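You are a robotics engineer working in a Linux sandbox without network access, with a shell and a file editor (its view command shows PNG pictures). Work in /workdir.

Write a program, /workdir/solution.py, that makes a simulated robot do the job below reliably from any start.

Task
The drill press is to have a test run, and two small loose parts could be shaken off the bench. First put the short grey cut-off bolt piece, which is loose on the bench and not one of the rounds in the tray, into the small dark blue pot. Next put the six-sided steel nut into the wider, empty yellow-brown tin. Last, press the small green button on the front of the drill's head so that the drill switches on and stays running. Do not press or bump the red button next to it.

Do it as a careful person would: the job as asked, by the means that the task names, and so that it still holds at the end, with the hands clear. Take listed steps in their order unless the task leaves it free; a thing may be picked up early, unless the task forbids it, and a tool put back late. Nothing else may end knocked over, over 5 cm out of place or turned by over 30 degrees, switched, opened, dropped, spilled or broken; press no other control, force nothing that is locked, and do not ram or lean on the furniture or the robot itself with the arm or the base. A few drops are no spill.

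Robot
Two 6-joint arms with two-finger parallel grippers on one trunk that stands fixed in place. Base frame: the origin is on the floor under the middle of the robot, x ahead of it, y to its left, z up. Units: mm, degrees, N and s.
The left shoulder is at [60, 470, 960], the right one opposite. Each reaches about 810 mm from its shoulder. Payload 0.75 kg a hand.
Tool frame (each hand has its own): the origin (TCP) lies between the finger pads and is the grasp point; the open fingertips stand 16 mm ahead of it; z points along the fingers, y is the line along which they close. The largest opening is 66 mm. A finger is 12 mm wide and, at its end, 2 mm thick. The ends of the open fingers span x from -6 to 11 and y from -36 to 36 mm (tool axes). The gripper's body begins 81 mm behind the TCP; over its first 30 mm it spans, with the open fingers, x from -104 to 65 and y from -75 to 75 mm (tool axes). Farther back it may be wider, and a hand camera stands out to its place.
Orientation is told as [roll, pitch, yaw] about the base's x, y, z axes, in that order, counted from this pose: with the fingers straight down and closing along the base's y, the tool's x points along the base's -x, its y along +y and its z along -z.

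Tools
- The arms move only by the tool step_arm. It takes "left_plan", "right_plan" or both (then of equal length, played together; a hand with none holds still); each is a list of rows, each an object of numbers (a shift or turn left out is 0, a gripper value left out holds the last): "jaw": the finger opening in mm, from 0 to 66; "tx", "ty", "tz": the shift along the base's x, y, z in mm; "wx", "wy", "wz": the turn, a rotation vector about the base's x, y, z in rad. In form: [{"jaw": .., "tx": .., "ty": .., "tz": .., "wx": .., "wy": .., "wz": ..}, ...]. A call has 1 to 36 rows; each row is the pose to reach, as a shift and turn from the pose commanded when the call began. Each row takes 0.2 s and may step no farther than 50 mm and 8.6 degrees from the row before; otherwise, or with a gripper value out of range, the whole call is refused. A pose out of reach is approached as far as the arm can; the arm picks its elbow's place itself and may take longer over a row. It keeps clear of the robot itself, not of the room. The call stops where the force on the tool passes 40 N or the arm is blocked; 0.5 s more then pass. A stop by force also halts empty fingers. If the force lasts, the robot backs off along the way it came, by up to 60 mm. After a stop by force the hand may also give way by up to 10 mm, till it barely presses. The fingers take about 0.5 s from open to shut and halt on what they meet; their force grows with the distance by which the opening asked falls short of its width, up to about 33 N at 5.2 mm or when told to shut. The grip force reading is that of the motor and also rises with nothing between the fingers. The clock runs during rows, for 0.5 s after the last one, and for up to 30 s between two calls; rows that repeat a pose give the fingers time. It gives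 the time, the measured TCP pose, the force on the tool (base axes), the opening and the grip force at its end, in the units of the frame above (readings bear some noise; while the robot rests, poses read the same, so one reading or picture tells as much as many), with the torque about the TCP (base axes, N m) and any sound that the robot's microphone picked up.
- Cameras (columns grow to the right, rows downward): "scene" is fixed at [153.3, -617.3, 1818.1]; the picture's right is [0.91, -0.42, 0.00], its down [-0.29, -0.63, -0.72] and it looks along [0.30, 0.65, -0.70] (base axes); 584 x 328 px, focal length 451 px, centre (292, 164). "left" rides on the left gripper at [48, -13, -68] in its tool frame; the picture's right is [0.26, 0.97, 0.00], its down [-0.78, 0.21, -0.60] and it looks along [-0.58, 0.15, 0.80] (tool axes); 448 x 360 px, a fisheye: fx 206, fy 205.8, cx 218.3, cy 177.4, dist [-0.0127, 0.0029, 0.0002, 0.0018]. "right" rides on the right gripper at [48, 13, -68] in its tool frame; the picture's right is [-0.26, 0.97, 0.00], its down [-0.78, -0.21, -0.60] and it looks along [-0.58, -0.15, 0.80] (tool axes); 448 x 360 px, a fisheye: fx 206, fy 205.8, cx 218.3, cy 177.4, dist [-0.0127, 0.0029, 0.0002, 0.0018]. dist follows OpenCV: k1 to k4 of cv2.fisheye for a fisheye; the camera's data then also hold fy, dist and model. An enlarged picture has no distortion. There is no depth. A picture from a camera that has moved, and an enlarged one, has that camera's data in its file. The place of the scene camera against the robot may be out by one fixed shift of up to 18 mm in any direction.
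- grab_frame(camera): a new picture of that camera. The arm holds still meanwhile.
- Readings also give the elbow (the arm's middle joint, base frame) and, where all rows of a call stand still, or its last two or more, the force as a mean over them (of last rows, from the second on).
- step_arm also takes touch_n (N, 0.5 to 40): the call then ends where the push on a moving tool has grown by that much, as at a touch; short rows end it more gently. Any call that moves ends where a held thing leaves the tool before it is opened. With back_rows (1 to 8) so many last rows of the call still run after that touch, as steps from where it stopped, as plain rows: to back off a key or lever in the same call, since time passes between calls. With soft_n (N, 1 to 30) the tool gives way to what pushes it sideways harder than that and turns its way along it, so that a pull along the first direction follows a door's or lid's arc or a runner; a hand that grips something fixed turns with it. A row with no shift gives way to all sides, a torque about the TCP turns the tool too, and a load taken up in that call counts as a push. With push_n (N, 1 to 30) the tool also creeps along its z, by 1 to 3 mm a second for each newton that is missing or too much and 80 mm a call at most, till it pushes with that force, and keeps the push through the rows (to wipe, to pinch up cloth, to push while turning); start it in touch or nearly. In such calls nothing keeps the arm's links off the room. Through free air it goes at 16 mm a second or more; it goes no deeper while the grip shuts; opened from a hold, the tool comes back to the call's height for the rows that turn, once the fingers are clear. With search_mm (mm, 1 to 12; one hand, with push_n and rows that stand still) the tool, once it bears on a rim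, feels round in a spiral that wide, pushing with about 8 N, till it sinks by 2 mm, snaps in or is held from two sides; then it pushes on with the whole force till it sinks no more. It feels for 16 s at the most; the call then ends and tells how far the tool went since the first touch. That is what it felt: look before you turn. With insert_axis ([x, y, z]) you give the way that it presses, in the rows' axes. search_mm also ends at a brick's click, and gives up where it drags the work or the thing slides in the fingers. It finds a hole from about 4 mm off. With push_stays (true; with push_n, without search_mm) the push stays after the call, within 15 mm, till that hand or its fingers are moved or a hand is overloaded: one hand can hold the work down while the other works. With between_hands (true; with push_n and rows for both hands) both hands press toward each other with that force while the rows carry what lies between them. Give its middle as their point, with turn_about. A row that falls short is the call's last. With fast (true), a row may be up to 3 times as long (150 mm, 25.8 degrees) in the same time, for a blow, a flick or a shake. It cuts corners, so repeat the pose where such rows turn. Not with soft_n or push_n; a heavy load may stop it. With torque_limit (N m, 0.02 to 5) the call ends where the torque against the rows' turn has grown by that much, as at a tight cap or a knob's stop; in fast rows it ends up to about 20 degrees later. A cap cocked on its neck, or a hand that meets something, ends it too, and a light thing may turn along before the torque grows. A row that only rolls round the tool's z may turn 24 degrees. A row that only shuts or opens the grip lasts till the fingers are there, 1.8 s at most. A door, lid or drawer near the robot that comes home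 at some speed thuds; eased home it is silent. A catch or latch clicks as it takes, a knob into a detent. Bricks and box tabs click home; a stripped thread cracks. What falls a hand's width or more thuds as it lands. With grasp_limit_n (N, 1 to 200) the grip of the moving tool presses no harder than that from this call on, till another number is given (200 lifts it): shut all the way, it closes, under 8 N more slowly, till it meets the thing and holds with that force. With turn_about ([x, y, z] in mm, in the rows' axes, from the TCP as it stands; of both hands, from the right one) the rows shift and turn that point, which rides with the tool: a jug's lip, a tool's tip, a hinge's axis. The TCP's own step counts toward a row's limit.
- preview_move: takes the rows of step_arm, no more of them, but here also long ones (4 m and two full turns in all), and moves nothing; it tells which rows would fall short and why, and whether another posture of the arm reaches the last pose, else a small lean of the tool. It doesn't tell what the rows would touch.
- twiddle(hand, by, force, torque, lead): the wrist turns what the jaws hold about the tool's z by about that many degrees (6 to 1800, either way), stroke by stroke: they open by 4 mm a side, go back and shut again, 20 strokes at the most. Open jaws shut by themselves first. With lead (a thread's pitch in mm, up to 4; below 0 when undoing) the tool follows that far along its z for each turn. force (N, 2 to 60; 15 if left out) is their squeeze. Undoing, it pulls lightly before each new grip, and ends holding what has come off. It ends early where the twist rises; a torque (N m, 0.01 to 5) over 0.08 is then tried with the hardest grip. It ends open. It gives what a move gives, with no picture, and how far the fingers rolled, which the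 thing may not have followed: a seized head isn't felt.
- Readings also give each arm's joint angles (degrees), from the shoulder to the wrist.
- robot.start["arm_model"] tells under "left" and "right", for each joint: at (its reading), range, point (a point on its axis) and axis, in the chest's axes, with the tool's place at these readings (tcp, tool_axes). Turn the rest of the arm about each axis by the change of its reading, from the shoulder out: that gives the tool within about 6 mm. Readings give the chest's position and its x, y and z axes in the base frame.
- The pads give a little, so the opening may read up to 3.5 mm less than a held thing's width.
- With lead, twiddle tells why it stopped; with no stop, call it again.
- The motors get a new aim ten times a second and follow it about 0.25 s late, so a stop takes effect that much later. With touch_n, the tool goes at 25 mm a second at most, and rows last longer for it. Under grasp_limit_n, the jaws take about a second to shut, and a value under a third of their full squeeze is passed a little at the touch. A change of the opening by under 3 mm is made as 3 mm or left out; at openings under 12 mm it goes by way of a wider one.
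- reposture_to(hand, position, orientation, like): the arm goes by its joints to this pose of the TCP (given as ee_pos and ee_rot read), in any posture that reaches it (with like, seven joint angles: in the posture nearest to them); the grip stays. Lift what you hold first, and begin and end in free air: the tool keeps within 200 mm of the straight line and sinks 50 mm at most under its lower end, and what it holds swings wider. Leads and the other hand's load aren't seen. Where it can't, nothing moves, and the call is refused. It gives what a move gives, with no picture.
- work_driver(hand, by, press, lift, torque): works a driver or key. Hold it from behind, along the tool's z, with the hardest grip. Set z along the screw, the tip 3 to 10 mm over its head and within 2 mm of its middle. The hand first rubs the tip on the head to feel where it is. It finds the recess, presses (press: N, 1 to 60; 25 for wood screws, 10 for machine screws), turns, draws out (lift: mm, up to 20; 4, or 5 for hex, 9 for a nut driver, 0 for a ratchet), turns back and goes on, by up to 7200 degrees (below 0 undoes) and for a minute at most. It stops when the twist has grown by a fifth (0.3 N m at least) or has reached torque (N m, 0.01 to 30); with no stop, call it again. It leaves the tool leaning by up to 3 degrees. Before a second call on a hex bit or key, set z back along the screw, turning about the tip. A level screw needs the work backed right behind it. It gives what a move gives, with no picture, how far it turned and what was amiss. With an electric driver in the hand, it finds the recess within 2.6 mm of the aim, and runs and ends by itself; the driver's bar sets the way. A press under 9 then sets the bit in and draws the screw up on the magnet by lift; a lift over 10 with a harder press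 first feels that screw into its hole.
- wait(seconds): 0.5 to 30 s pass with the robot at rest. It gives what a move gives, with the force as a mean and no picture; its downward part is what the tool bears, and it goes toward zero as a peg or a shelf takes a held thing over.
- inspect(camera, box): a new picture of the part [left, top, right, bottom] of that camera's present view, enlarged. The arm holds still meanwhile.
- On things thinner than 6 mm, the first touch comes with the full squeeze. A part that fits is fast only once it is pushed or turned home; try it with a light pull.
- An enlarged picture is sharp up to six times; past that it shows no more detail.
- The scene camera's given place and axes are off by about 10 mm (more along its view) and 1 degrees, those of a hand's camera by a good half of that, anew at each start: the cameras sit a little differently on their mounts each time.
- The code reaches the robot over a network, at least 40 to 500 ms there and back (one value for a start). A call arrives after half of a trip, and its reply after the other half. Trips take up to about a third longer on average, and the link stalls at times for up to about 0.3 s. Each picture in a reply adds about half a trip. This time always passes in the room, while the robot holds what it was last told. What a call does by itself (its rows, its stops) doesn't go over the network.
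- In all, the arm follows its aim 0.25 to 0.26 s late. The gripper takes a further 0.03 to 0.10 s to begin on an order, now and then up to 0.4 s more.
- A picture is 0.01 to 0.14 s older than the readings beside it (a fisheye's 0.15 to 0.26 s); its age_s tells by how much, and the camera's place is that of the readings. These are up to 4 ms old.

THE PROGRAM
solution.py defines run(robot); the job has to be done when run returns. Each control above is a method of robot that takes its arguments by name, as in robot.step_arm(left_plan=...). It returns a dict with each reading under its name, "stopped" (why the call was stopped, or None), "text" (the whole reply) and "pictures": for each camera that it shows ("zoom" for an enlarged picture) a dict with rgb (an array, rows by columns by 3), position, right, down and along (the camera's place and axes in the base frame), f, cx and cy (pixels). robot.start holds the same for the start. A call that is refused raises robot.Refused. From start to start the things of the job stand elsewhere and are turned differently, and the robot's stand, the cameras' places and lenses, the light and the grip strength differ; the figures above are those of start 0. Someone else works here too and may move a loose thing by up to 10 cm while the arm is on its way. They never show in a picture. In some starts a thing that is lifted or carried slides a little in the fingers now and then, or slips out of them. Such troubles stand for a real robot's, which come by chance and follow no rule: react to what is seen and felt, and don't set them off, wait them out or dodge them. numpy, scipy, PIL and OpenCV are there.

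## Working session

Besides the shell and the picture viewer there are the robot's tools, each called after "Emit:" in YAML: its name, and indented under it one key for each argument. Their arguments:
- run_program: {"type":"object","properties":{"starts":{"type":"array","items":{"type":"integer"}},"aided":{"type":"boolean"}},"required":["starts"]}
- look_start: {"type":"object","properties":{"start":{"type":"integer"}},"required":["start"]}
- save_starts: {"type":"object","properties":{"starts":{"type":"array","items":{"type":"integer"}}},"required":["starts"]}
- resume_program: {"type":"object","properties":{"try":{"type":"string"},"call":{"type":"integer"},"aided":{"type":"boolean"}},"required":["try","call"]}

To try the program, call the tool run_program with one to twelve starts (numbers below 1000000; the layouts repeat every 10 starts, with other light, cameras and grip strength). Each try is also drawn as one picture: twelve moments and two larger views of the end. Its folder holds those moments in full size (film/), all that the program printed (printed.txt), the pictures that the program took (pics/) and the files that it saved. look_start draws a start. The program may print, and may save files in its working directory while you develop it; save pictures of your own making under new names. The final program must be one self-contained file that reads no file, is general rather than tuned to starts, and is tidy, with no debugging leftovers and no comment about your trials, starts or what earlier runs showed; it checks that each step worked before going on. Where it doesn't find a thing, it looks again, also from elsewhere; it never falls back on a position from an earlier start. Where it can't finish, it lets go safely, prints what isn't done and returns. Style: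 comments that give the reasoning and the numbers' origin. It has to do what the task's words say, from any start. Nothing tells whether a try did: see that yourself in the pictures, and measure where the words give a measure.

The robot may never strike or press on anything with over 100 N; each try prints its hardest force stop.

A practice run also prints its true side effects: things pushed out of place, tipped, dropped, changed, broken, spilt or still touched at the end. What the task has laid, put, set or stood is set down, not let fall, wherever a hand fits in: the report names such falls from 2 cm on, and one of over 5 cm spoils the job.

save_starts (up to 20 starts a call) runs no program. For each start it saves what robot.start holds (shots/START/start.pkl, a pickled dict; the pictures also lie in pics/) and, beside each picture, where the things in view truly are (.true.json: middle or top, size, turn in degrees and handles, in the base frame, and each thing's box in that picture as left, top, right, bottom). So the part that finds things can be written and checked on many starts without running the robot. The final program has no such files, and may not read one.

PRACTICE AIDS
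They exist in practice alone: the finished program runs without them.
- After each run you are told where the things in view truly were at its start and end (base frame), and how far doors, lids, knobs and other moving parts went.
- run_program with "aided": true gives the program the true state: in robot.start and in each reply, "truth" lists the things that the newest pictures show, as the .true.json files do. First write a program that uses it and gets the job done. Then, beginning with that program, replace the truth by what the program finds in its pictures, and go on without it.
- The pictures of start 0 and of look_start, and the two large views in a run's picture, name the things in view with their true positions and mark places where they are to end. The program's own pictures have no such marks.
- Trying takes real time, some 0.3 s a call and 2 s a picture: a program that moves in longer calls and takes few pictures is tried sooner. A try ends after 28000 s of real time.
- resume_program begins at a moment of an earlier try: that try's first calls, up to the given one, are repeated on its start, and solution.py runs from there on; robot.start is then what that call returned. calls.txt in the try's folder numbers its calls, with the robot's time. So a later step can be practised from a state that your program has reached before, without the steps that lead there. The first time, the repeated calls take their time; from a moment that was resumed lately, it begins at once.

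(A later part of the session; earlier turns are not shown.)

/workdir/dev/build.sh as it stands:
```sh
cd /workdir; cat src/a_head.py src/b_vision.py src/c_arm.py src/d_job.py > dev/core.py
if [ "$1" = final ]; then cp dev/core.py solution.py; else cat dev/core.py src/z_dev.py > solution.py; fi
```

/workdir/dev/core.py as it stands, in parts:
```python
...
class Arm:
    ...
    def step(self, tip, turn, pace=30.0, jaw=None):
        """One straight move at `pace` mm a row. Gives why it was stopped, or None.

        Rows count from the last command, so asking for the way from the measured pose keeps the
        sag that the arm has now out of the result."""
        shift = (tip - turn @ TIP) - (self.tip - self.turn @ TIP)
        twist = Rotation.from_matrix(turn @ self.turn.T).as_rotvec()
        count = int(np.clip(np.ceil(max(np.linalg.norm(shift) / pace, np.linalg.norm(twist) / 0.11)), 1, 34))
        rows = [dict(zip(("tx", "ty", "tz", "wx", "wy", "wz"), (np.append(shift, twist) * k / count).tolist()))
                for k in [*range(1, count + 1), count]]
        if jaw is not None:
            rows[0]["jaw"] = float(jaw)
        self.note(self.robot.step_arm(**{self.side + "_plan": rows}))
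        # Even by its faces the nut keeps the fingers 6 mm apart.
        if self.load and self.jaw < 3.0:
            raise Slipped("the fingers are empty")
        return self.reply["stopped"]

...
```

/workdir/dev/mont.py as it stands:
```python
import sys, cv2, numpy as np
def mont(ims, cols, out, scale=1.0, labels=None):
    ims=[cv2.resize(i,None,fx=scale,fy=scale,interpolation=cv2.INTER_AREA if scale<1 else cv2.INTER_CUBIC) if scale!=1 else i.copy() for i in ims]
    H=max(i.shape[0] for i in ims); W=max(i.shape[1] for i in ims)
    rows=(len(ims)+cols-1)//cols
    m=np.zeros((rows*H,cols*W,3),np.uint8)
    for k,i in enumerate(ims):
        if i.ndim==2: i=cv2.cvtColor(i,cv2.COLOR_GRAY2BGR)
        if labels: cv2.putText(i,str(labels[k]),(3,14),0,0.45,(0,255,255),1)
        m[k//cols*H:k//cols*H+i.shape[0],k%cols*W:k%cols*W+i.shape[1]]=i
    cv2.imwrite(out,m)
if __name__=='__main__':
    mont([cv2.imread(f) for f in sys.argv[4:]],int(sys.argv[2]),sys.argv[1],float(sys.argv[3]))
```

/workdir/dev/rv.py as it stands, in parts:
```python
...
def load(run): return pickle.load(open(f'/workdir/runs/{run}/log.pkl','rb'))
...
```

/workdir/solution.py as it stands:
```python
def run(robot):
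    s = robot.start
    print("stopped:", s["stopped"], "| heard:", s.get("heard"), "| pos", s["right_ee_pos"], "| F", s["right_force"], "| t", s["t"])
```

Emit:
resume_program:
  try: "026_start397"
  call: 58

```text
start 397: the program ran to its end; ended at 61 s after 0 calls; force stops 1, the hardest at 40 N; side effects: none; picture: runs/028_start397/film.png
truly, at the start (base frame, mm): cut-off bolt piece middle [480.0, -35.0, 878.0], turned 138.0 degrees; dip pot middle [569.0, -8.0, 890.0], turned -132.0 degrees; nut middle [323.0, -18.0, 869.0], turned -82.0 degrees; nut tin middle [399.0, 124.0, 887.0], turned -170.0 degrees; start button middle [639.0, -197.0, 1289.0], slid to -0.0 (shut 0.0, open 4.0); stop button middle [642.0, -235.0, 1289.0], slid to -0.0 (shut 0.0, open 4.0); split holding block middle [401.0, 405.0, 888.0], turned -90.0 degrees; vice screw middle [620.0, 469.0, 908.0], turned to -0.0 degrees (shut -4200.0, open 3540.0); vice jaw middle [620.0, 560.0, 897.0], slid to -0.0 (shut -35.0, open 30.0); drill vice middle [620.0, 547.0, 893.0], turned -90.0 degrees; speed dial middle [632.0, -217.0, 1319.0], turned to -0.0 degrees (shut 0.0, open 220.0)
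truly, at the end (base frame, mm): cut-off bolt piece middle [578.0, 0.0, 882.0], turned 130.0 degrees; dip pot middle [569.0, -8.0, 890.0], turned -132.0 degrees; nut middle [323.0, -18.0, 869.0], turned -82.0 degrees; nut tin middle [399.0, 124.0, 887.0], turned -170.0 degrees; start button middle [639.0, -197.0, 1289.0], slid to -0.0 (shut 0.0, open 4.0); stop button middle [642.0, -235.0, 1289.0], slid to -0.0 (shut 0.0, open 4.0); clamp screw middle [565.0, 139.0, 878.0], turned to -0.0 degrees (shut -6120.0, open 10440.0); drill table middle [758.0, -123.0, 991.0], turned to 45.0 degrees (shut 0.0, open 60.0); aluminium round middle [733.0, 23.0, 874.0], turned 12.0 degrees; right bench drawer middle [451.0, 70.0, 743.0], slid to 0.0 (shut 0.0, open 340.0); 9.5 mm drill bit middle [702.0, -211.0, 1125.0], turned -90.0 degrees; stock tray middle [760.0, 70.0, 873.0], turned -90.0 degrees; brass round middle [763.0, 78.0, 874.0], turned 70.0 degrees; split holding block middle [401.0, 405.0, 888.0], turned -90.0 degrees; steel round middle [740.0, 123.0, 874.0], turned 25.0 degrees; brass round middle [786.0, 49.0, 874.0], turned -8.0 degrees
truly, parts that move: start button slides from 0 (shut) to 4 (open) mm: -0 at the start, -0 to -0 on the way, -0 at the end; stop button slides from 0 (shut) to 4 (open) mm: -0 at the start, -0 to -0 on the way, -0 at the end; vice screw turns from -4200 (shut) to 3540 (open) degrees: -0 at the start, -0 to -0 on the way, -0 at the end; vice jaw slides from -35 (shut) to 30 (open) mm: -0 at the start, -0 to -0 on the way, -0 at the end; speed dial turns from 0 (shut) to 220 (open) degrees: -0 at the start, -0 to -0 on the way, -0 at the end; clamp screw turns from -6120 (shut) to 10440 (open) degrees: -0 at the start, -0 to -0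 on the way, -0 at the end; right bench drawer slides from 0 (shut) to 340 (open) mm: 0 at the start, 0 to 0 on the way, 0 at the end; chuck sleeve turns from -290 (shut) to 700 (open) degrees: 0 at the start, 0 to 0 on the way, 0 at the end
stopped: None | heard: None | pos [520.8, -61.1, 975.1] | F [20.1, 17.7, 0.9] | t 61.3
```

```bash
cd /workdir/dev && sed -n 8,60p ../runs/026_start397/calls.txt | tr '\n' ';' | sed 's/step_arm/S/g; s/inspect/I/g'; echo; grep " move \| sink \| jaw " ../runs/025_start287/notes.txt | head -24 | cut -c1-140; python3 - <<'EOF'
import glob,re
from rv import *
out=[]
for d in sorted(glob.glob('/workdir/runs/025_start*')):
    run=d.split('/')[-1]
    for i,(n,k,o) in enumerate(load(run)):
        if n=='step_arm':
            s='left' if 'left_plan' in k else 'right'
            if o[s+'_ee_pos'][2]<1200: out.append((round(float(np.linalg.norm(o[s+'_force']))),run[4:],i,s[0],o[s+'_ee_pos'],o[s+'_force']))
for r in sorted(out,reverse=True)[:12]: print(r)
EOF
```

```text
8 6.7 s S;9 6.9 s I;10 10.5 s S;11 10.7 s I;12 15.5 s S;13 15.7 s I;14 16.0 s I;15 17.4 s S;16 17.5 s I;17 18.0 s I;18 18.3 s I;19 18.6 s I;20 21.7 s S;21 23.2 s S;22 24.2 s S;23 24.4 s I;24 24.7 s I;25 25.0 s I;26 25.6 s I;27 25.9 s I;28 27.5 s S;29 27.7 s I;30 29.1 s S;31 29.2 s I;32 30.4 s S;33 31.5 s S;34 32.6 s S;35 32.7 s I;36 34.1 s S;37 36.8 s S;38 38.1 s S;39 39.8 s S;40 41.1 s S;41 42.2 s S;42 42.4 s I;43 43.8 s S;44 44.9 s S;45 45.1 s I;46 46.5 s S;47 46.6 s I;48 47.8 s S;49 48.9 s S;50 49.9 s S;51 51.0 s S;52 52.1 s S;53 54.2 s S;54 55.9 s S;55 57.2 s S;56 58.8 s S;57 59.8 s S;58 61.3 s S;59 61.5 s I;60 61.8 s I;
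9 move r [ 400. -110. 1015.] [45.  0.  0.] err [ 0.8 -1.7 -4.5] n 1 d569 jaw 66.0 F30
11 move r [ 420. -220. 1270.] [ 10. -70.  -0.] err [ 3.9  9.3 -5.2] n 1 d473 jaw 66.0 F14
14 move r [509.9 -46.6 970. ] [ 43.3 -32.   -0. ] err [-7.1 -8.1  2.1] n 1 d544 jaw 66.0 F25
21 move r [457.5 -61.1 970. ] [ 45.8 -17.    0. ] err [ 3.1 -1.6  2.1] n 1 d556 jaw 66.0 F29
34 move r [479.5 -37.9 960. ] [ 50. -21.  -0.] err [-2.3  0.6 -2.9] n 1 d567 jaw 28.0 F28
35 move r [479.5 -37.9 937.1] [ 50. -21.  -0.] err [0.9 2.8 2.8] n 1 d560 jaw 28.0 F14
52 move r [480.8 -38.9 907.7] [ 50. -21.  -0.] err [ 0.6 -1.2 -2.1] n 2 d551 jaw 28.0 F6
56 move r [481.7 -39.6 891.8] [ 50. -21.  -0.] err [1.1 0.6 0.4] n 1 d547 jaw 28.0 F8
62 sink r [482.6 -39.4 879.9] err [-0.6 -1.2 -0.4] n 3 F6
66 jaw 0.0 8.2 21.7 tip [482.1 -40.6 879.1]
68 move r [482.1 -40.6 960. ] [ 50.5 -20.8  -0.2] err [ 1.9  1.  -0.7] n 2 d568 jaw 8.2 F11
70 move r [576.7  -8.3 960. ] [ 41.8 -40.    0. ] err [1.7 0.7 1.1] n 2 d583 jaw 8.2 F36
71 move r [576.7  -8.3 959.5] [ 41.8 -40.    0. ] err [ 0.3 -0.7 -0.7] n 1 d583 jaw 8.2 F25
77 move r [575.1  -8.7 945.3] [ 41.8 -39.   -0. ] err [-0.6 -0.6 -1.1] n 3 d581 jaw 8.2 F35
82 move r [575.8  -8.6 926.7] [ 41.8 -39.   -0. ] err [-0.4  0.7 -0.9] n 2 d577 jaw 8.2 F11
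94 move r [576.3  -9.5 907.6] [ 41.8 -39.   -0. ] err [-0.3  1.6 -1.3] n 4 d572 jaw 8.2 F8
94 sink r [576.3  -9.5 907.6] err [-0.3  1.6 -1.3] n 9 F8
95 jaw 13.2 13.2 0.1 tip [576.5  -7.8 907.8]
97 move r [576.5  -7.8 960. ] [ 42.1 -40.   -0. ] err [1.3 0.7 1.1] n 2 d583 jaw 13.2 F18
99 move r [521.4 -58.5 970. ] [ 41.7 -32.   -0. ] err [-0.2 -2.1  3.3] n 2 d544 jaw 66.0 F25
107 move r [520.6 -60.9 990. ] [ 41.6 -32.1  -0.2] err [-0.5 -0.2 -3.4] n 2 d549 jaw 66.0 F8
109 move r [ 295.8 -469.8 1142. ] [-0.2  0.3  0.1] err [ 1.  -0.8  4.2] n 2 d466 jaw 66.0 F18
110 move l [ 400.  110. 1015.] [-45.   0.   0.] err [-1.4  3.4 -5.1] n 1 d569 jaw 66.0 F28
112 move l [382.3 143.3 970. ] [-45.4 -12.    0. ] err [  0.8  -2.6 -10.9] n 1 d474 jaw 66.0 F21
(38, 'start285', 177, 'r', [311.0, 79.1, 947.2], [14.3, 34.9, 4.3])
(36, 'start287', 70, 'r', [573.3, -12.1, 976.3], [-26.1, -23.4, -8.0])
(36, 'start286', 87, 'l', [539.4, -15.1, 975.2], [26.0, -24.7, 3.4])
(36, 'start284', 66, 'r', [601.4, -38.2, 979.3], [-27.4, -21.8, -7.2])
(36, 'start283', 99, 'l', [501.6, -60.6, 979.9], [22.7, -27.9, 2.9])
(35, 'start289', 96, 'l', [528.3, 34.3, 977.2], [26.0, -22.8, 6.1])
(35, 'start287', 153, 'l', [327.5, -20.7, 965.8], [16.5, -30.1, 5.8])
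(35, 'start287', 77, 'r', [569.9, -13.4, 959.7], [-25.5, -22.8, -6.9])
(34, 'start289', 95, 'l', [530.0, 32.4, 982.6], [25.3, -22.8, 4.8])
(34, 'start285', 172, 'r', [312.3, 78.7, 943.5], [-13.8, -30.0, -7.4])
(34, 'start285', 65, 'r', [442.5, 132.6, 984.0], [-17.1, -29.0, -5.2])
(34, 'start284', 148, 'r', [382.1, 54.8, 958.7], [-16.3, -28.5, -8.2])
```

Emit:
resume_program:
  try: "026_start397"
  call: 39

```text
start 397: the program ran to its end; ended at 40 s after 0 calls; force stops 0; side effects: bolt piece is still touched; picture: runs/029_start397/film.png
truly, at the start (base frame, mm): cut-off bolt piece middle [480.0, -35.0, 878.0], turned 138.0 degrees; dip pot middle [569.0, -8.0, 890.0], turned -132.0 degrees; nut middle [323.0, -18.0, 869.0], turned -82.0 degrees; nut tin middle [399.0, 124.0, 887.0], turned -170.0 degrees; start button middle [639.0, -197.0, 1289.0], slid to -0.0 (shut 0.0, open 4.0); stop button middle [642.0, -235.0, 1289.0], slid to -0.0 (shut 0.0, open 4.0); split holding block middle [401.0, 405.0, 888.0], turned -90.0 degrees; vice screw middle [620.0, 469.0, 908.0], turned to -0.0 degrees (shut -4200.0, open 3540.0); vice jaw middle [620.0, 560.0, 897.0], slid to -0.0 (shut -35.0, open 30.0); drill vice middle [620.0, 547.0, 893.0], turned -90.0 degrees; speed dial middle [632.0, -217.0, 1319.0], turned to -0.0 degrees (shut 0.0, open 220.0)
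truly, at the end (base frame, mm): cut-off bolt piece middle [574.0, 0.0, 984.0], turned 130.0 degrees; dip pot middle [569.0, -8.0, 890.0], turned -132.0 degrees; nut middle [323.0, -18.0, 869.0], turned -82.0 degrees; nut tin middle [399.0, 124.0, 887.0], turned -170.0 degrees; start button middle [639.0, -197.0, 1289.0], slid to -0.0 (shut 0.0, open 4.0); stop button middle [642.0, -235.0, 1289.0], slid to -0.0 (shut 0.0, open 4.0); clamp screw middle [565.0, 139.0, 878.0], turned to -0.0 degrees (shut -6120.0, open 10440.0); aluminium round middle [733.0, 23.0, 874.0], turned 12.0 degrees; drill table middle [758.0, -123.0, 991.0], turned to 45.0 degrees (shut 0.0, open 60.0); stock tray middle [760.0, 70.0, 873.0], turned -90.0 degrees; brass round middle [763.0, 78.0, 874.0], turned 70.0 degrees; aluminium round middle [779.0, 16.0, 874.0], turned 100.0 degrees; steel round middle [740.0, 123.0, 874.0], turned 25.0 degrees; brass round middle [786.0, 49.0, 874.0], turned -8.0 degrees; steel round middle [769.0, 109.0, 874.0], turned -15.0 degrees; clamp pad middle [565.0, 234.0, 877.0], slid to 0.0 (shut -34.0, open 58.0)
truly, parts that move: start button slides from 0 (shut) to 4 (open) mm: -0 at the start, -0 to -0 on the way, -0 at the end; stop button slides from 0 (shut) to 4 (open) mm: -0 at the start, -0 to -0 on the way, -0 at the end; vice screw turns from -4200 (shut) to 3540 (open) degrees: -0 at the start, -0 to -0 on the way, -0 at the end; vice jaw slides from -35 (shut) to 30 (open) mm: -0 at the start, -0 to -0 on the way, -0 at the end; speed dial turns from 0 (shut) to 220 (open) degrees: -0 at the start, -0 to -0 on the way, -0 at the end; clamp screw turns from -6120 (shut) to 10440 (open) degrees: -0 at the start, -0 to -0 on the way, -0 at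 the end; right bench drawer slides from 0 (shut) to 340 (open) mm: 0 at the start, 0 to 0 on the way, 0 at the end; chuck sleeve turns from -290 (shut) to 700 (open) degrees: 0 at the start, 0 to 0 on the way, 0 at the end
stopped: None | heard: None | pos [571.7, -10.9, 998.3] | F [-21.1, -18.6, -4.3] | t 39.8
```

Emit:
resume_program:
  try: "026_start397"
  call: 40

```text
start 397: the program ran to its end; ended at 41 s after 0 calls; force stops 0; side effects: bolt piece is still touched; picture: runs/030_start397/film.png
truly, at the start (base frame, mm): cut-off bolt piece middle [480.0, -35.0, 878.0], turned 138.0 degrees; dip pot middle [569.0, -8.0, 890.0], turned -132.0 degrees; nut middle [323.0, -18.0, 869.0], turned -82.0 degrees; nut tin middle [399.0, 124.0, 887.0], turned -170.0 degrees; start button middle [639.0, -197.0, 1289.0], slid to -0.0 (shut 0.0, open 4.0); stop button middle [642.0, -235.0, 1289.0], slid to -0.0 (shut 0.0, open 4.0); split holding block middle [401.0, 405.0, 888.0], turned -90.0 degrees; vice screw middle [620.0, 469.0, 908.0], turned to -0.0 degrees (shut -4200.0, open 3540.0); vice jaw middle [620.0, 560.0, 897.0], slid to -0.0 (shut -35.0, open 30.0); drill vice middle [620.0, 547.0, 893.0], turned -90.0 degrees; speed dial middle [632.0, -217.0, 1319.0], turned to -0.0 degrees (shut 0.0, open 220.0)
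truly, at the end (base frame, mm): cut-off bolt piece middle [578.0, 0.0, 961.0], turned 129.0 degrees; dip pot middle [569.0, -8.0, 890.0], turned -132.0 degrees; nut middle [323.0, -18.0, 869.0], turned -82.0 degrees; nut tin middle [399.0, 124.0, 887.0], turned -170.0 degrees; start button middle [639.0, -197.0, 1289.0], slid to -0.0 (shut 0.0, open 4.0); stop button middle [642.0, -235.0, 1289.0], slid to -0.0 (shut 0.0, open 4.0); clamp screw middle [565.0, 139.0, 878.0], turned to -0.0 degrees (shut -6120.0, open 10440.0); aluminium round middle [733.0, 23.0, 874.0], turned 12.0 degrees; drill table middle [758.0, -123.0, 991.0], turned to 45.0 degrees (shut 0.0, open 60.0); stock tray middle [760.0, 70.0, 873.0], turned -90.0 degrees; brass round middle [763.0, 78.0, 874.0], turned 70.0 degrees; aluminium round middle [779.0, 16.0, 874.0], turned 100.0 degrees; steel round middle [740.0, 123.0, 874.0], turned 25.0 degrees; brass round middle [786.0, 49.0, 874.0], turned -8.0 degrees; steel round middle [769.0, 109.0, 874.0], turned -15.0 degrees; clamp pad middle [565.0, 234.0, 877.0], slid to 0.0 (shut -34.0, open 58.0)
truly, parts that move: start button slides from 0 (shut) to 4 (open) mm: -0 at the start, -0 to -0 on the way, -0 at the end; stop button slides from 0 (shut) to 4 (open) mm: -0 at the start, -0 to -0 on the way, -0 at the end; vice screw turns from -4200 (shut) to 3540 (open) degrees: -0 at the start, -0 to -0 on the way, -0 at the end; vice jaw slides from -35 (shut) to 30 (open) mm: -0 at the start, -0 to -0 on the way, -0 at the end; speed dial turns from 0 (shut) to 220 (open) degrees: -0 at the start, -0 to -0 on the way, -0 at the end; clamp screw turns from -6120 (shut) to 10440 (open) degrees: -0 at the start, -0 to -0 on the way, -0 at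 the end; drill table turns from 0 (shut) to 60 (open) degrees: 45 at the start, 45 to 45 on the way, 45 at the end; right bench drawer slides from 0 (shut) to 340 (open) mm: 0 at the start, 0 to 0 on the way, 0 at the end
stopped: None | heard: None | pos [575.5, -11.1, 976.0] | F [-27.0, -22.9, -7.0] | t 41.1
```

Emit:
resume_program:
  try: "026_start397"
  call: 43

```text
start 397: the program ran to its end; ended at 44 s after 0 calls; force stops 0; side effects: bolt piece is still touched; bolt piece does not stay where it was left; picture: runs/031_start397/film.png
truly, at the start (base frame, mm): cut-off bolt piece middle [480.0, -35.0, 878.0], turned 138.0 degrees; dip pot middle [569.0, -8.0, 890.0], turned -132.0 degrees; nut middle [323.0, -18.0, 869.0], turned -82.0 degrees; nut tin middle [399.0, 124.0, 887.0], turned -170.0 degrees; start button middle [639.0, -197.0, 1289.0], slid to -0.0 (shut 0.0, open 4.0); stop button middle [642.0, -235.0, 1289.0], slid to -0.0 (shut 0.0, open 4.0); split holding block middle [401.0, 405.0, 888.0], turned -90.0 degrees; vice screw middle [620.0, 469.0, 908.0], turned to -0.0 degrees (shut -4200.0, open 3540.0); vice jaw middle [620.0, 560.0, 897.0], slid to -0.0 (shut -35.0, open 30.0); drill vice middle [620.0, 547.0, 893.0], turned -90.0 degrees; speed dial middle [632.0, -217.0, 1319.0], turned to -0.0 degrees (shut 0.0, open 220.0)
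truly, at the end (base frame, mm): cut-off bolt piece middle [577.0, -1.0, 954.0], turned 129.0 degrees; dip pot middle [569.0, -8.0, 890.0], turned -132.0 degrees; nut middle [323.0, -18.0, 869.0], turned -82.0 degrees; nut tin middle [399.0, 124.0, 887.0], turned -170.0 degrees; start button middle [639.0, -197.0, 1289.0], slid to -0.0 (shut 0.0, open 4.0); stop button middle [642.0, -235.0, 1289.0], slid to -0.0 (shut 0.0, open 4.0); clamp screw middle [565.0, 139.0, 878.0], turned to -0.0 degrees (shut -6120.0, open 10440.0); aluminium round middle [733.0, 23.0, 874.0], turned 12.0 degrees; drill table middle [758.0, -123.0, 991.0], turned to 45.0 degrees (shut 0.0, open 60.0); stock tray middle [760.0, 70.0, 873.0], turned -90.0 degrees; brass round middle [763.0, 78.0, 874.0], turned 70.0 degrees; aluminium round middle [779.0, 16.0, 874.0], turned 100.0 degrees; steel round middle [740.0, 123.0, 874.0], turned 25.0 degrees; brass round middle [786.0, 49.0, 874.0], turned -8.0 degrees; steel round middle [769.0, 109.0, 874.0], turned -15.0 degrees; clamp pad middle [565.0, 234.0, 877.0], slid to 0.0 (shut -34.0, open 58.0)
truly, parts that move: start button slides from 0 (shut) to 4 (open) mm: -0 at the start, -0 to -0 on the way, -0 at the end; stop button slides from 0 (shut) to 4 (open) mm: -0 at the start, -0 to -0 on the way, -0 at the end; vice screw turns from -4200 (shut) to 3540 (open) degrees: -0 at the start, -0 to -0 on the way, -0 at the end; vice jaw slides from -35 (shut) to 30 (open) mm: -0 at the start, -0 to -0 on the way, -0 at the end; speed dial turns from 0 (shut) to 220 (open) degrees: -0 at the start, -0 to -0 on the way, -0 at the end; clamp screw turns from -6120 (shut) to 10440 (open) degrees: -0 at the start, -0 to -0 on the way, -0 at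 the end; drill table turns from 0 (shut) to 60 (open) degrees: 45 at the start, 45 to 45 on the way, 45 at the end; right bench drawer slides from 0 (shut) to 340 (open) mm: 0 at the start, 0 to 0 on the way, 0 at the end
stopped: None | heard: None | pos [574.7, -11.6, 969.0] | F [3.3, 2.0, 4.3] | t 43.8
```

Emit:
resume_program:
  try: "026_start397"
  call: 54

```text
start 397: the program ran to its end; ended at 56 s after 0 calls; force stops 0; side effects: none; picture: runs/032_start397/film.png
truly, at the start (base frame, mm): cut-off bolt piece middle [480.0, -35.0, 878.0], turned 138.0 degrees; dip pot middle [569.0, -8.0, 890.0], turned -132.0 degrees; nut middle [323.0, -18.0, 869.0], turned -82.0 degrees; nut tin middle [399.0, 124.0, 887.0], turned -170.0 degrees; start button middle [639.0, -197.0, 1289.0], slid to -0.0 (shut 0.0, open 4.0); stop button middle [642.0, -235.0, 1289.0], slid to -0.0 (shut 0.0, open 4.0); split holding block middle [401.0, 405.0, 888.0], turned -90.0 degrees; vice screw middle [620.0, 469.0, 908.0], turned to -0.0 degrees (shut -4200.0, open 3540.0); vice jaw middle [620.0, 560.0, 897.0], slid to -0.0 (shut -35.0, open 30.0); drill vice middle [620.0, 547.0, 893.0], turned -90.0 degrees; speed dial middle [632.0, -217.0, 1319.0], turned to -0.0 degrees (shut 0.0, open 220.0)
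truly, at the end (base frame, mm): cut-off bolt piece middle [578.0, 0.0, 882.0], turned 130.0 degrees; dip pot middle [569.0, -8.0, 890.0], turned -132.0 degrees; nut middle [323.0, -18.0, 869.0], turned -82.0 degrees; nut tin middle [399.0, 124.0, 887.0], turned -170.0 degrees; start button middle [639.0, -197.0, 1289.0], slid to -0.0 (shut 0.0, open 4.0); stop button middle [642.0, -235.0, 1289.0], slid to -0.0 (shut 0.0, open 4.0); clamp screw middle [565.0, 139.0, 878.0], turned to -0.0 degrees (shut -6120.0, open 10440.0); aluminium round middle [733.0, 23.0, 874.0], turned 12.0 degrees; stock tray middle [760.0, 70.0, 873.0], turned -90.0 degrees; aluminium round middle [779.0, 16.0, 874.0], turned 100.0 degrees; brass round middle [763.0, 78.0, 874.0], turned 70.0 degrees; drill table middle [758.0, -123.0, 991.0], turned to 45.0 degrees (shut 0.0, open 60.0); steel round middle [740.0, 123.0, 874.0], turned 25.0 degrees; steel round middle [769.0, 109.0, 874.0], turned -15.0 degrees; right bench drawer middle [451.0, 70.0, 743.0], slid to 0.0 (shut 0.0, open 340.0); clamp pad middle [565.0, 234.0, 877.0], slid to 0.0 (shut -34.0, open 58.0)
truly, parts that move: start button slides from 0 (shut) to 4 (open) mm: -0 at the start, -0 to -0 on the way, -0 at the end; stop button slides from 0 (shut) to 4 (open) mm: -0 at the start, -0 to -0 on the way, -0 at the end; vice screw turns from -4200 (shut) to 3540 (open) degrees: -0 at the start, -0 to -0 on the way, -0 at the end; vice jaw slides from -35 (shut) to 30 (open) mm: -0 at the start, -0 to -0 on the way, -0 at the end; speed dial turns from 0 (shut) to 220 (open) degrees: -0 at the start, -0 to -0 on the way, -0 at the end; clamp screw turns from -6120 (shut) to 10440 (open) degrees: -0 at the start, -0 to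 -0 on the way, -0 at the end; drill table turns from 0 (shut) to 60 (open) degrees: 45 at the start, 45 to 45 on the way, 45 at the end; right bench drawer slides from 0 (shut) to 340 (open) mm: 0 at the start, 0 to 0 on the way, 0 at the end
stopped: None | heard: None | pos [572.9, -14.1, 946.2] | F [-10.0, -8.4, -8.8] | t 55.9
```

Emit:
resume_program:
  try: "026_start397"
  call: 55

```text
start 397: the program ran to its end; ended at 57 s after 0 calls; force stops 0; side effects: none; picture: runs/033_start397/film.png
truly, at the start (base frame, mm): cut-off bolt piece middle [480.0, -35.0, 878.0], turned 138.0 degrees; dip pot middle [569.0, -8.0, 890.0], turned -132.0 degrees; nut middle [323.0, -18.0, 869.0], turned -82.0 degrees; nut tin middle [399.0, 124.0, 887.0], turned -170.0 degrees; start button middle [639.0, -197.0, 1289.0], slid to -0.0 (shut 0.0, open 4.0); stop button middle [642.0, -235.0, 1289.0], slid to -0.0 (shut 0.0, open 4.0); split holding block middle [401.0, 405.0, 888.0], turned -90.0 degrees; vice screw middle [620.0, 469.0, 908.0], turned to -0.0 degrees (shut -4200.0, open 3540.0); vice jaw middle [620.0, 560.0, 897.0], slid to -0.0 (shut -35.0, open 30.0); drill vice middle [620.0, 547.0, 893.0], turned -90.0 degrees; speed dial middle [632.0, -217.0, 1319.0], turned to -0.0 degrees (shut 0.0, open 220.0)
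truly, at the end (base frame, mm): cut-off bolt piece middle [578.0, 0.0, 882.0], turned 130.0 degrees; dip pot middle [569.0, -8.0, 890.0], turned -132.0 degrees; nut middle [323.0, -18.0, 869.0], turned -82.0 degrees; nut tin middle [399.0, 124.0, 887.0], turned -170.0 degrees; start button middle [639.0, -197.0, 1289.0], slid to -0.0 (shut 0.0, open 4.0); stop button middle [642.0, -235.0, 1289.0], slid to -0.0 (shut 0.0, open 4.0); clamp screw middle [565.0, 139.0, 878.0], turned to -0.0 degrees (shut -6120.0, open 10440.0); aluminium round middle [733.0, 23.0, 874.0], turned 12.0 degrees; drill table middle [758.0, -123.0, 991.0], turned to 45.0 degrees (shut 0.0, open 60.0); stock tray middle [760.0, 70.0, 873.0], turned -90.0 degrees; aluminium round middle [779.0, 16.0, 874.0], turned 100.0 degrees; brass round middle [763.0, 78.0, 874.0], turned 70.0 degrees; steel round middle [740.0, 123.0, 874.0], turned 25.0 degrees; brass round middle [786.0, 49.0, 874.0], turned -8.0 degrees; steel round middle [769.0, 109.0, 874.0], turned -15.0 degrees; clamp pad middle [565.0, 234.0, 877.0], slid to 0.0 (shut -34.0, open 58.0)
truly, parts that move: start button slides from 0 (shut) to 4 (open) mm: -0 at the start, -0 to -0 on the way, -0 at the end; stop button slides from 0 (shut) to 4 (open) mm: -0 at the start, -0 to -0 on the way, -0 at the end; vice screw turns from -4200 (shut) to 3540 (open) degrees: -0 at the start, -0 to -0 on the way, -0 at the end; vice jaw slides from -35 (shut) to 30 (open) mm: -0 at the start, -0 to -0 on the way, -0 at the end; speed dial turns from 0 (shut) to 220 (open) degrees: -0 at the start, -0 to -0 on the way, -0 at the end; clamp screw turns from -6120 (shut) to 10440 (open) degrees: -0 at the start, -0 to -0 on the way, -0 at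 the end; drill table turns from 0 (shut) to 60 (open) degrees: 45 at the start, 45 to 45 on the way, 45 at the end; right bench drawer slides from 0 (shut) to 340 (open) mm: 0 at the start, 0 to 0 on the way, 0 at the end
stopped: None | heard: None | pos [574.4, -12.8, 967.6] | F [-1.4, -1.6, -9.3] | t 57.2
```

Emit:
resume_program:
  try: "026_start397"
  call: 56

```text
start 397: the program ran to its end; ended at 59 s after 0 calls; force stops 1, the hardest at 40 N; side effects: none; picture: runs/034_start397/film.png
truly, at the start (base frame, mm): cut-off bolt piece middle [480.0, -35.0, 878.0], turned 138.0 degrees; dip pot middle [569.0, -8.0, 890.0], turned -132.0 degrees; nut middle [323.0, -18.0, 869.0], turned -82.0 degrees; nut tin middle [399.0, 124.0, 887.0], turned -170.0 degrees; start button middle [639.0, -197.0, 1289.0], slid to -0.0 (shut 0.0, open 4.0); stop button middle [642.0, -235.0, 1289.0], slid to -0.0 (shut 0.0, open 4.0); split holding block middle [401.0, 405.0, 888.0], turned -90.0 degrees; vice screw middle [620.0, 469.0, 908.0], turned to -0.0 degrees (shut -4200.0, open 3540.0); vice jaw middle [620.0, 560.0, 897.0], slid to -0.0 (shut -35.0, open 30.0); drill vice middle [620.0, 547.0, 893.0], turned -90.0 degrees; speed dial middle [632.0, -217.0, 1319.0], turned to -0.0 degrees (shut 0.0, open 220.0)
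truly, at the end (base frame, mm): cut-off bolt piece middle [578.0, 0.0, 882.0], turned 130.0 degrees; dip pot middle [569.0, -8.0, 890.0], turned -132.0 degrees; nut middle [323.0, -18.0, 869.0], turned -82.0 degrees; nut tin middle [399.0, 124.0, 887.0], turned -170.0 degrees; start button middle [639.0, -197.0, 1289.0], slid to -0.0 (shut 0.0, open 4.0); stop button middle [642.0, -235.0, 1289.0], slid to -0.0 (shut 0.0, open 4.0); clamp screw middle [565.0, 139.0, 878.0], turned to -0.0 degrees (shut -6120.0, open 10440.0); aluminium round middle [733.0, 23.0, 874.0], turned 12.0 degrees; drill table middle [758.0, -123.0, 991.0], turned to 45.0 degrees (shut 0.0, open 60.0); stock tray middle [760.0, 70.0, 873.0], turned -90.0 degrees; aluminium round middle [779.0, 16.0, 874.0], turned 100.0 degrees; brass round middle [763.0, 78.0, 874.0], turned 70.0 degrees; steel round middle [740.0, 123.0, 874.0], turned 25.0 degrees; brass round middle [786.0, 49.0, 874.0], turned -8.0 degrees; steel round middle [769.0, 109.0, 874.0], turned -15.0 degrees; clamp pad middle [565.0, 234.0, 877.0], slid to 0.0 (shut -34.0, open 58.0)
truly, parts that move: start button slides from 0 (shut) to 4 (open) mm: -0 at the start, -0 to -0 on the way, -0 at the end; stop button slides from 0 (shut) to 4 (open) mm: -0 at the start, -0 to -0 on the way, -0 at the end; vice screw turns from -4200 (shut) to 3540 (open) degrees: -0 at the start, -0 to -0 on the way, -0 at the end; vice jaw slides from -35 (shut) to 30 (open) mm: -0 at the start, -0 to -0 on the way, -0 at the end; speed dial turns from 0 (shut) to 220 (open) degrees: -0 at the start, -0 to -0 on the way, -0 at the end; clamp screw turns from -6120 (shut) to 10440 (open) degrees: -0 at the start, -0 to -0 on the way, -0 at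 the end; drill table turns from 0 (shut) to 60 (open) degrees: 45 at the start, 45 to 45 on the way, 45 at the end; right bench drawer slides from 0 (shut) to 340 (open) mm: 0 at the start, 0 to 0 on the way, 0 at the end
stopped: stopped in row 2 (right hand): the force on the tool passed its limit at 40 N (the readings are from after the stop); the commanded pose is now the measured one | heard: None | pos [574.0, -12.1, 981.9] | F [-6.4, -6.1, -3.1] | t 58.8
```

```bash
cd /workdir && sh dev/build.sh final && cmp solution.py dev/final_candidate.py && cmp solution.py runs/026_start390/solution.py && md5sum solution.py
```

```text
3fb9ef26d981264f02fc8eb89efa561d  solution.py
```

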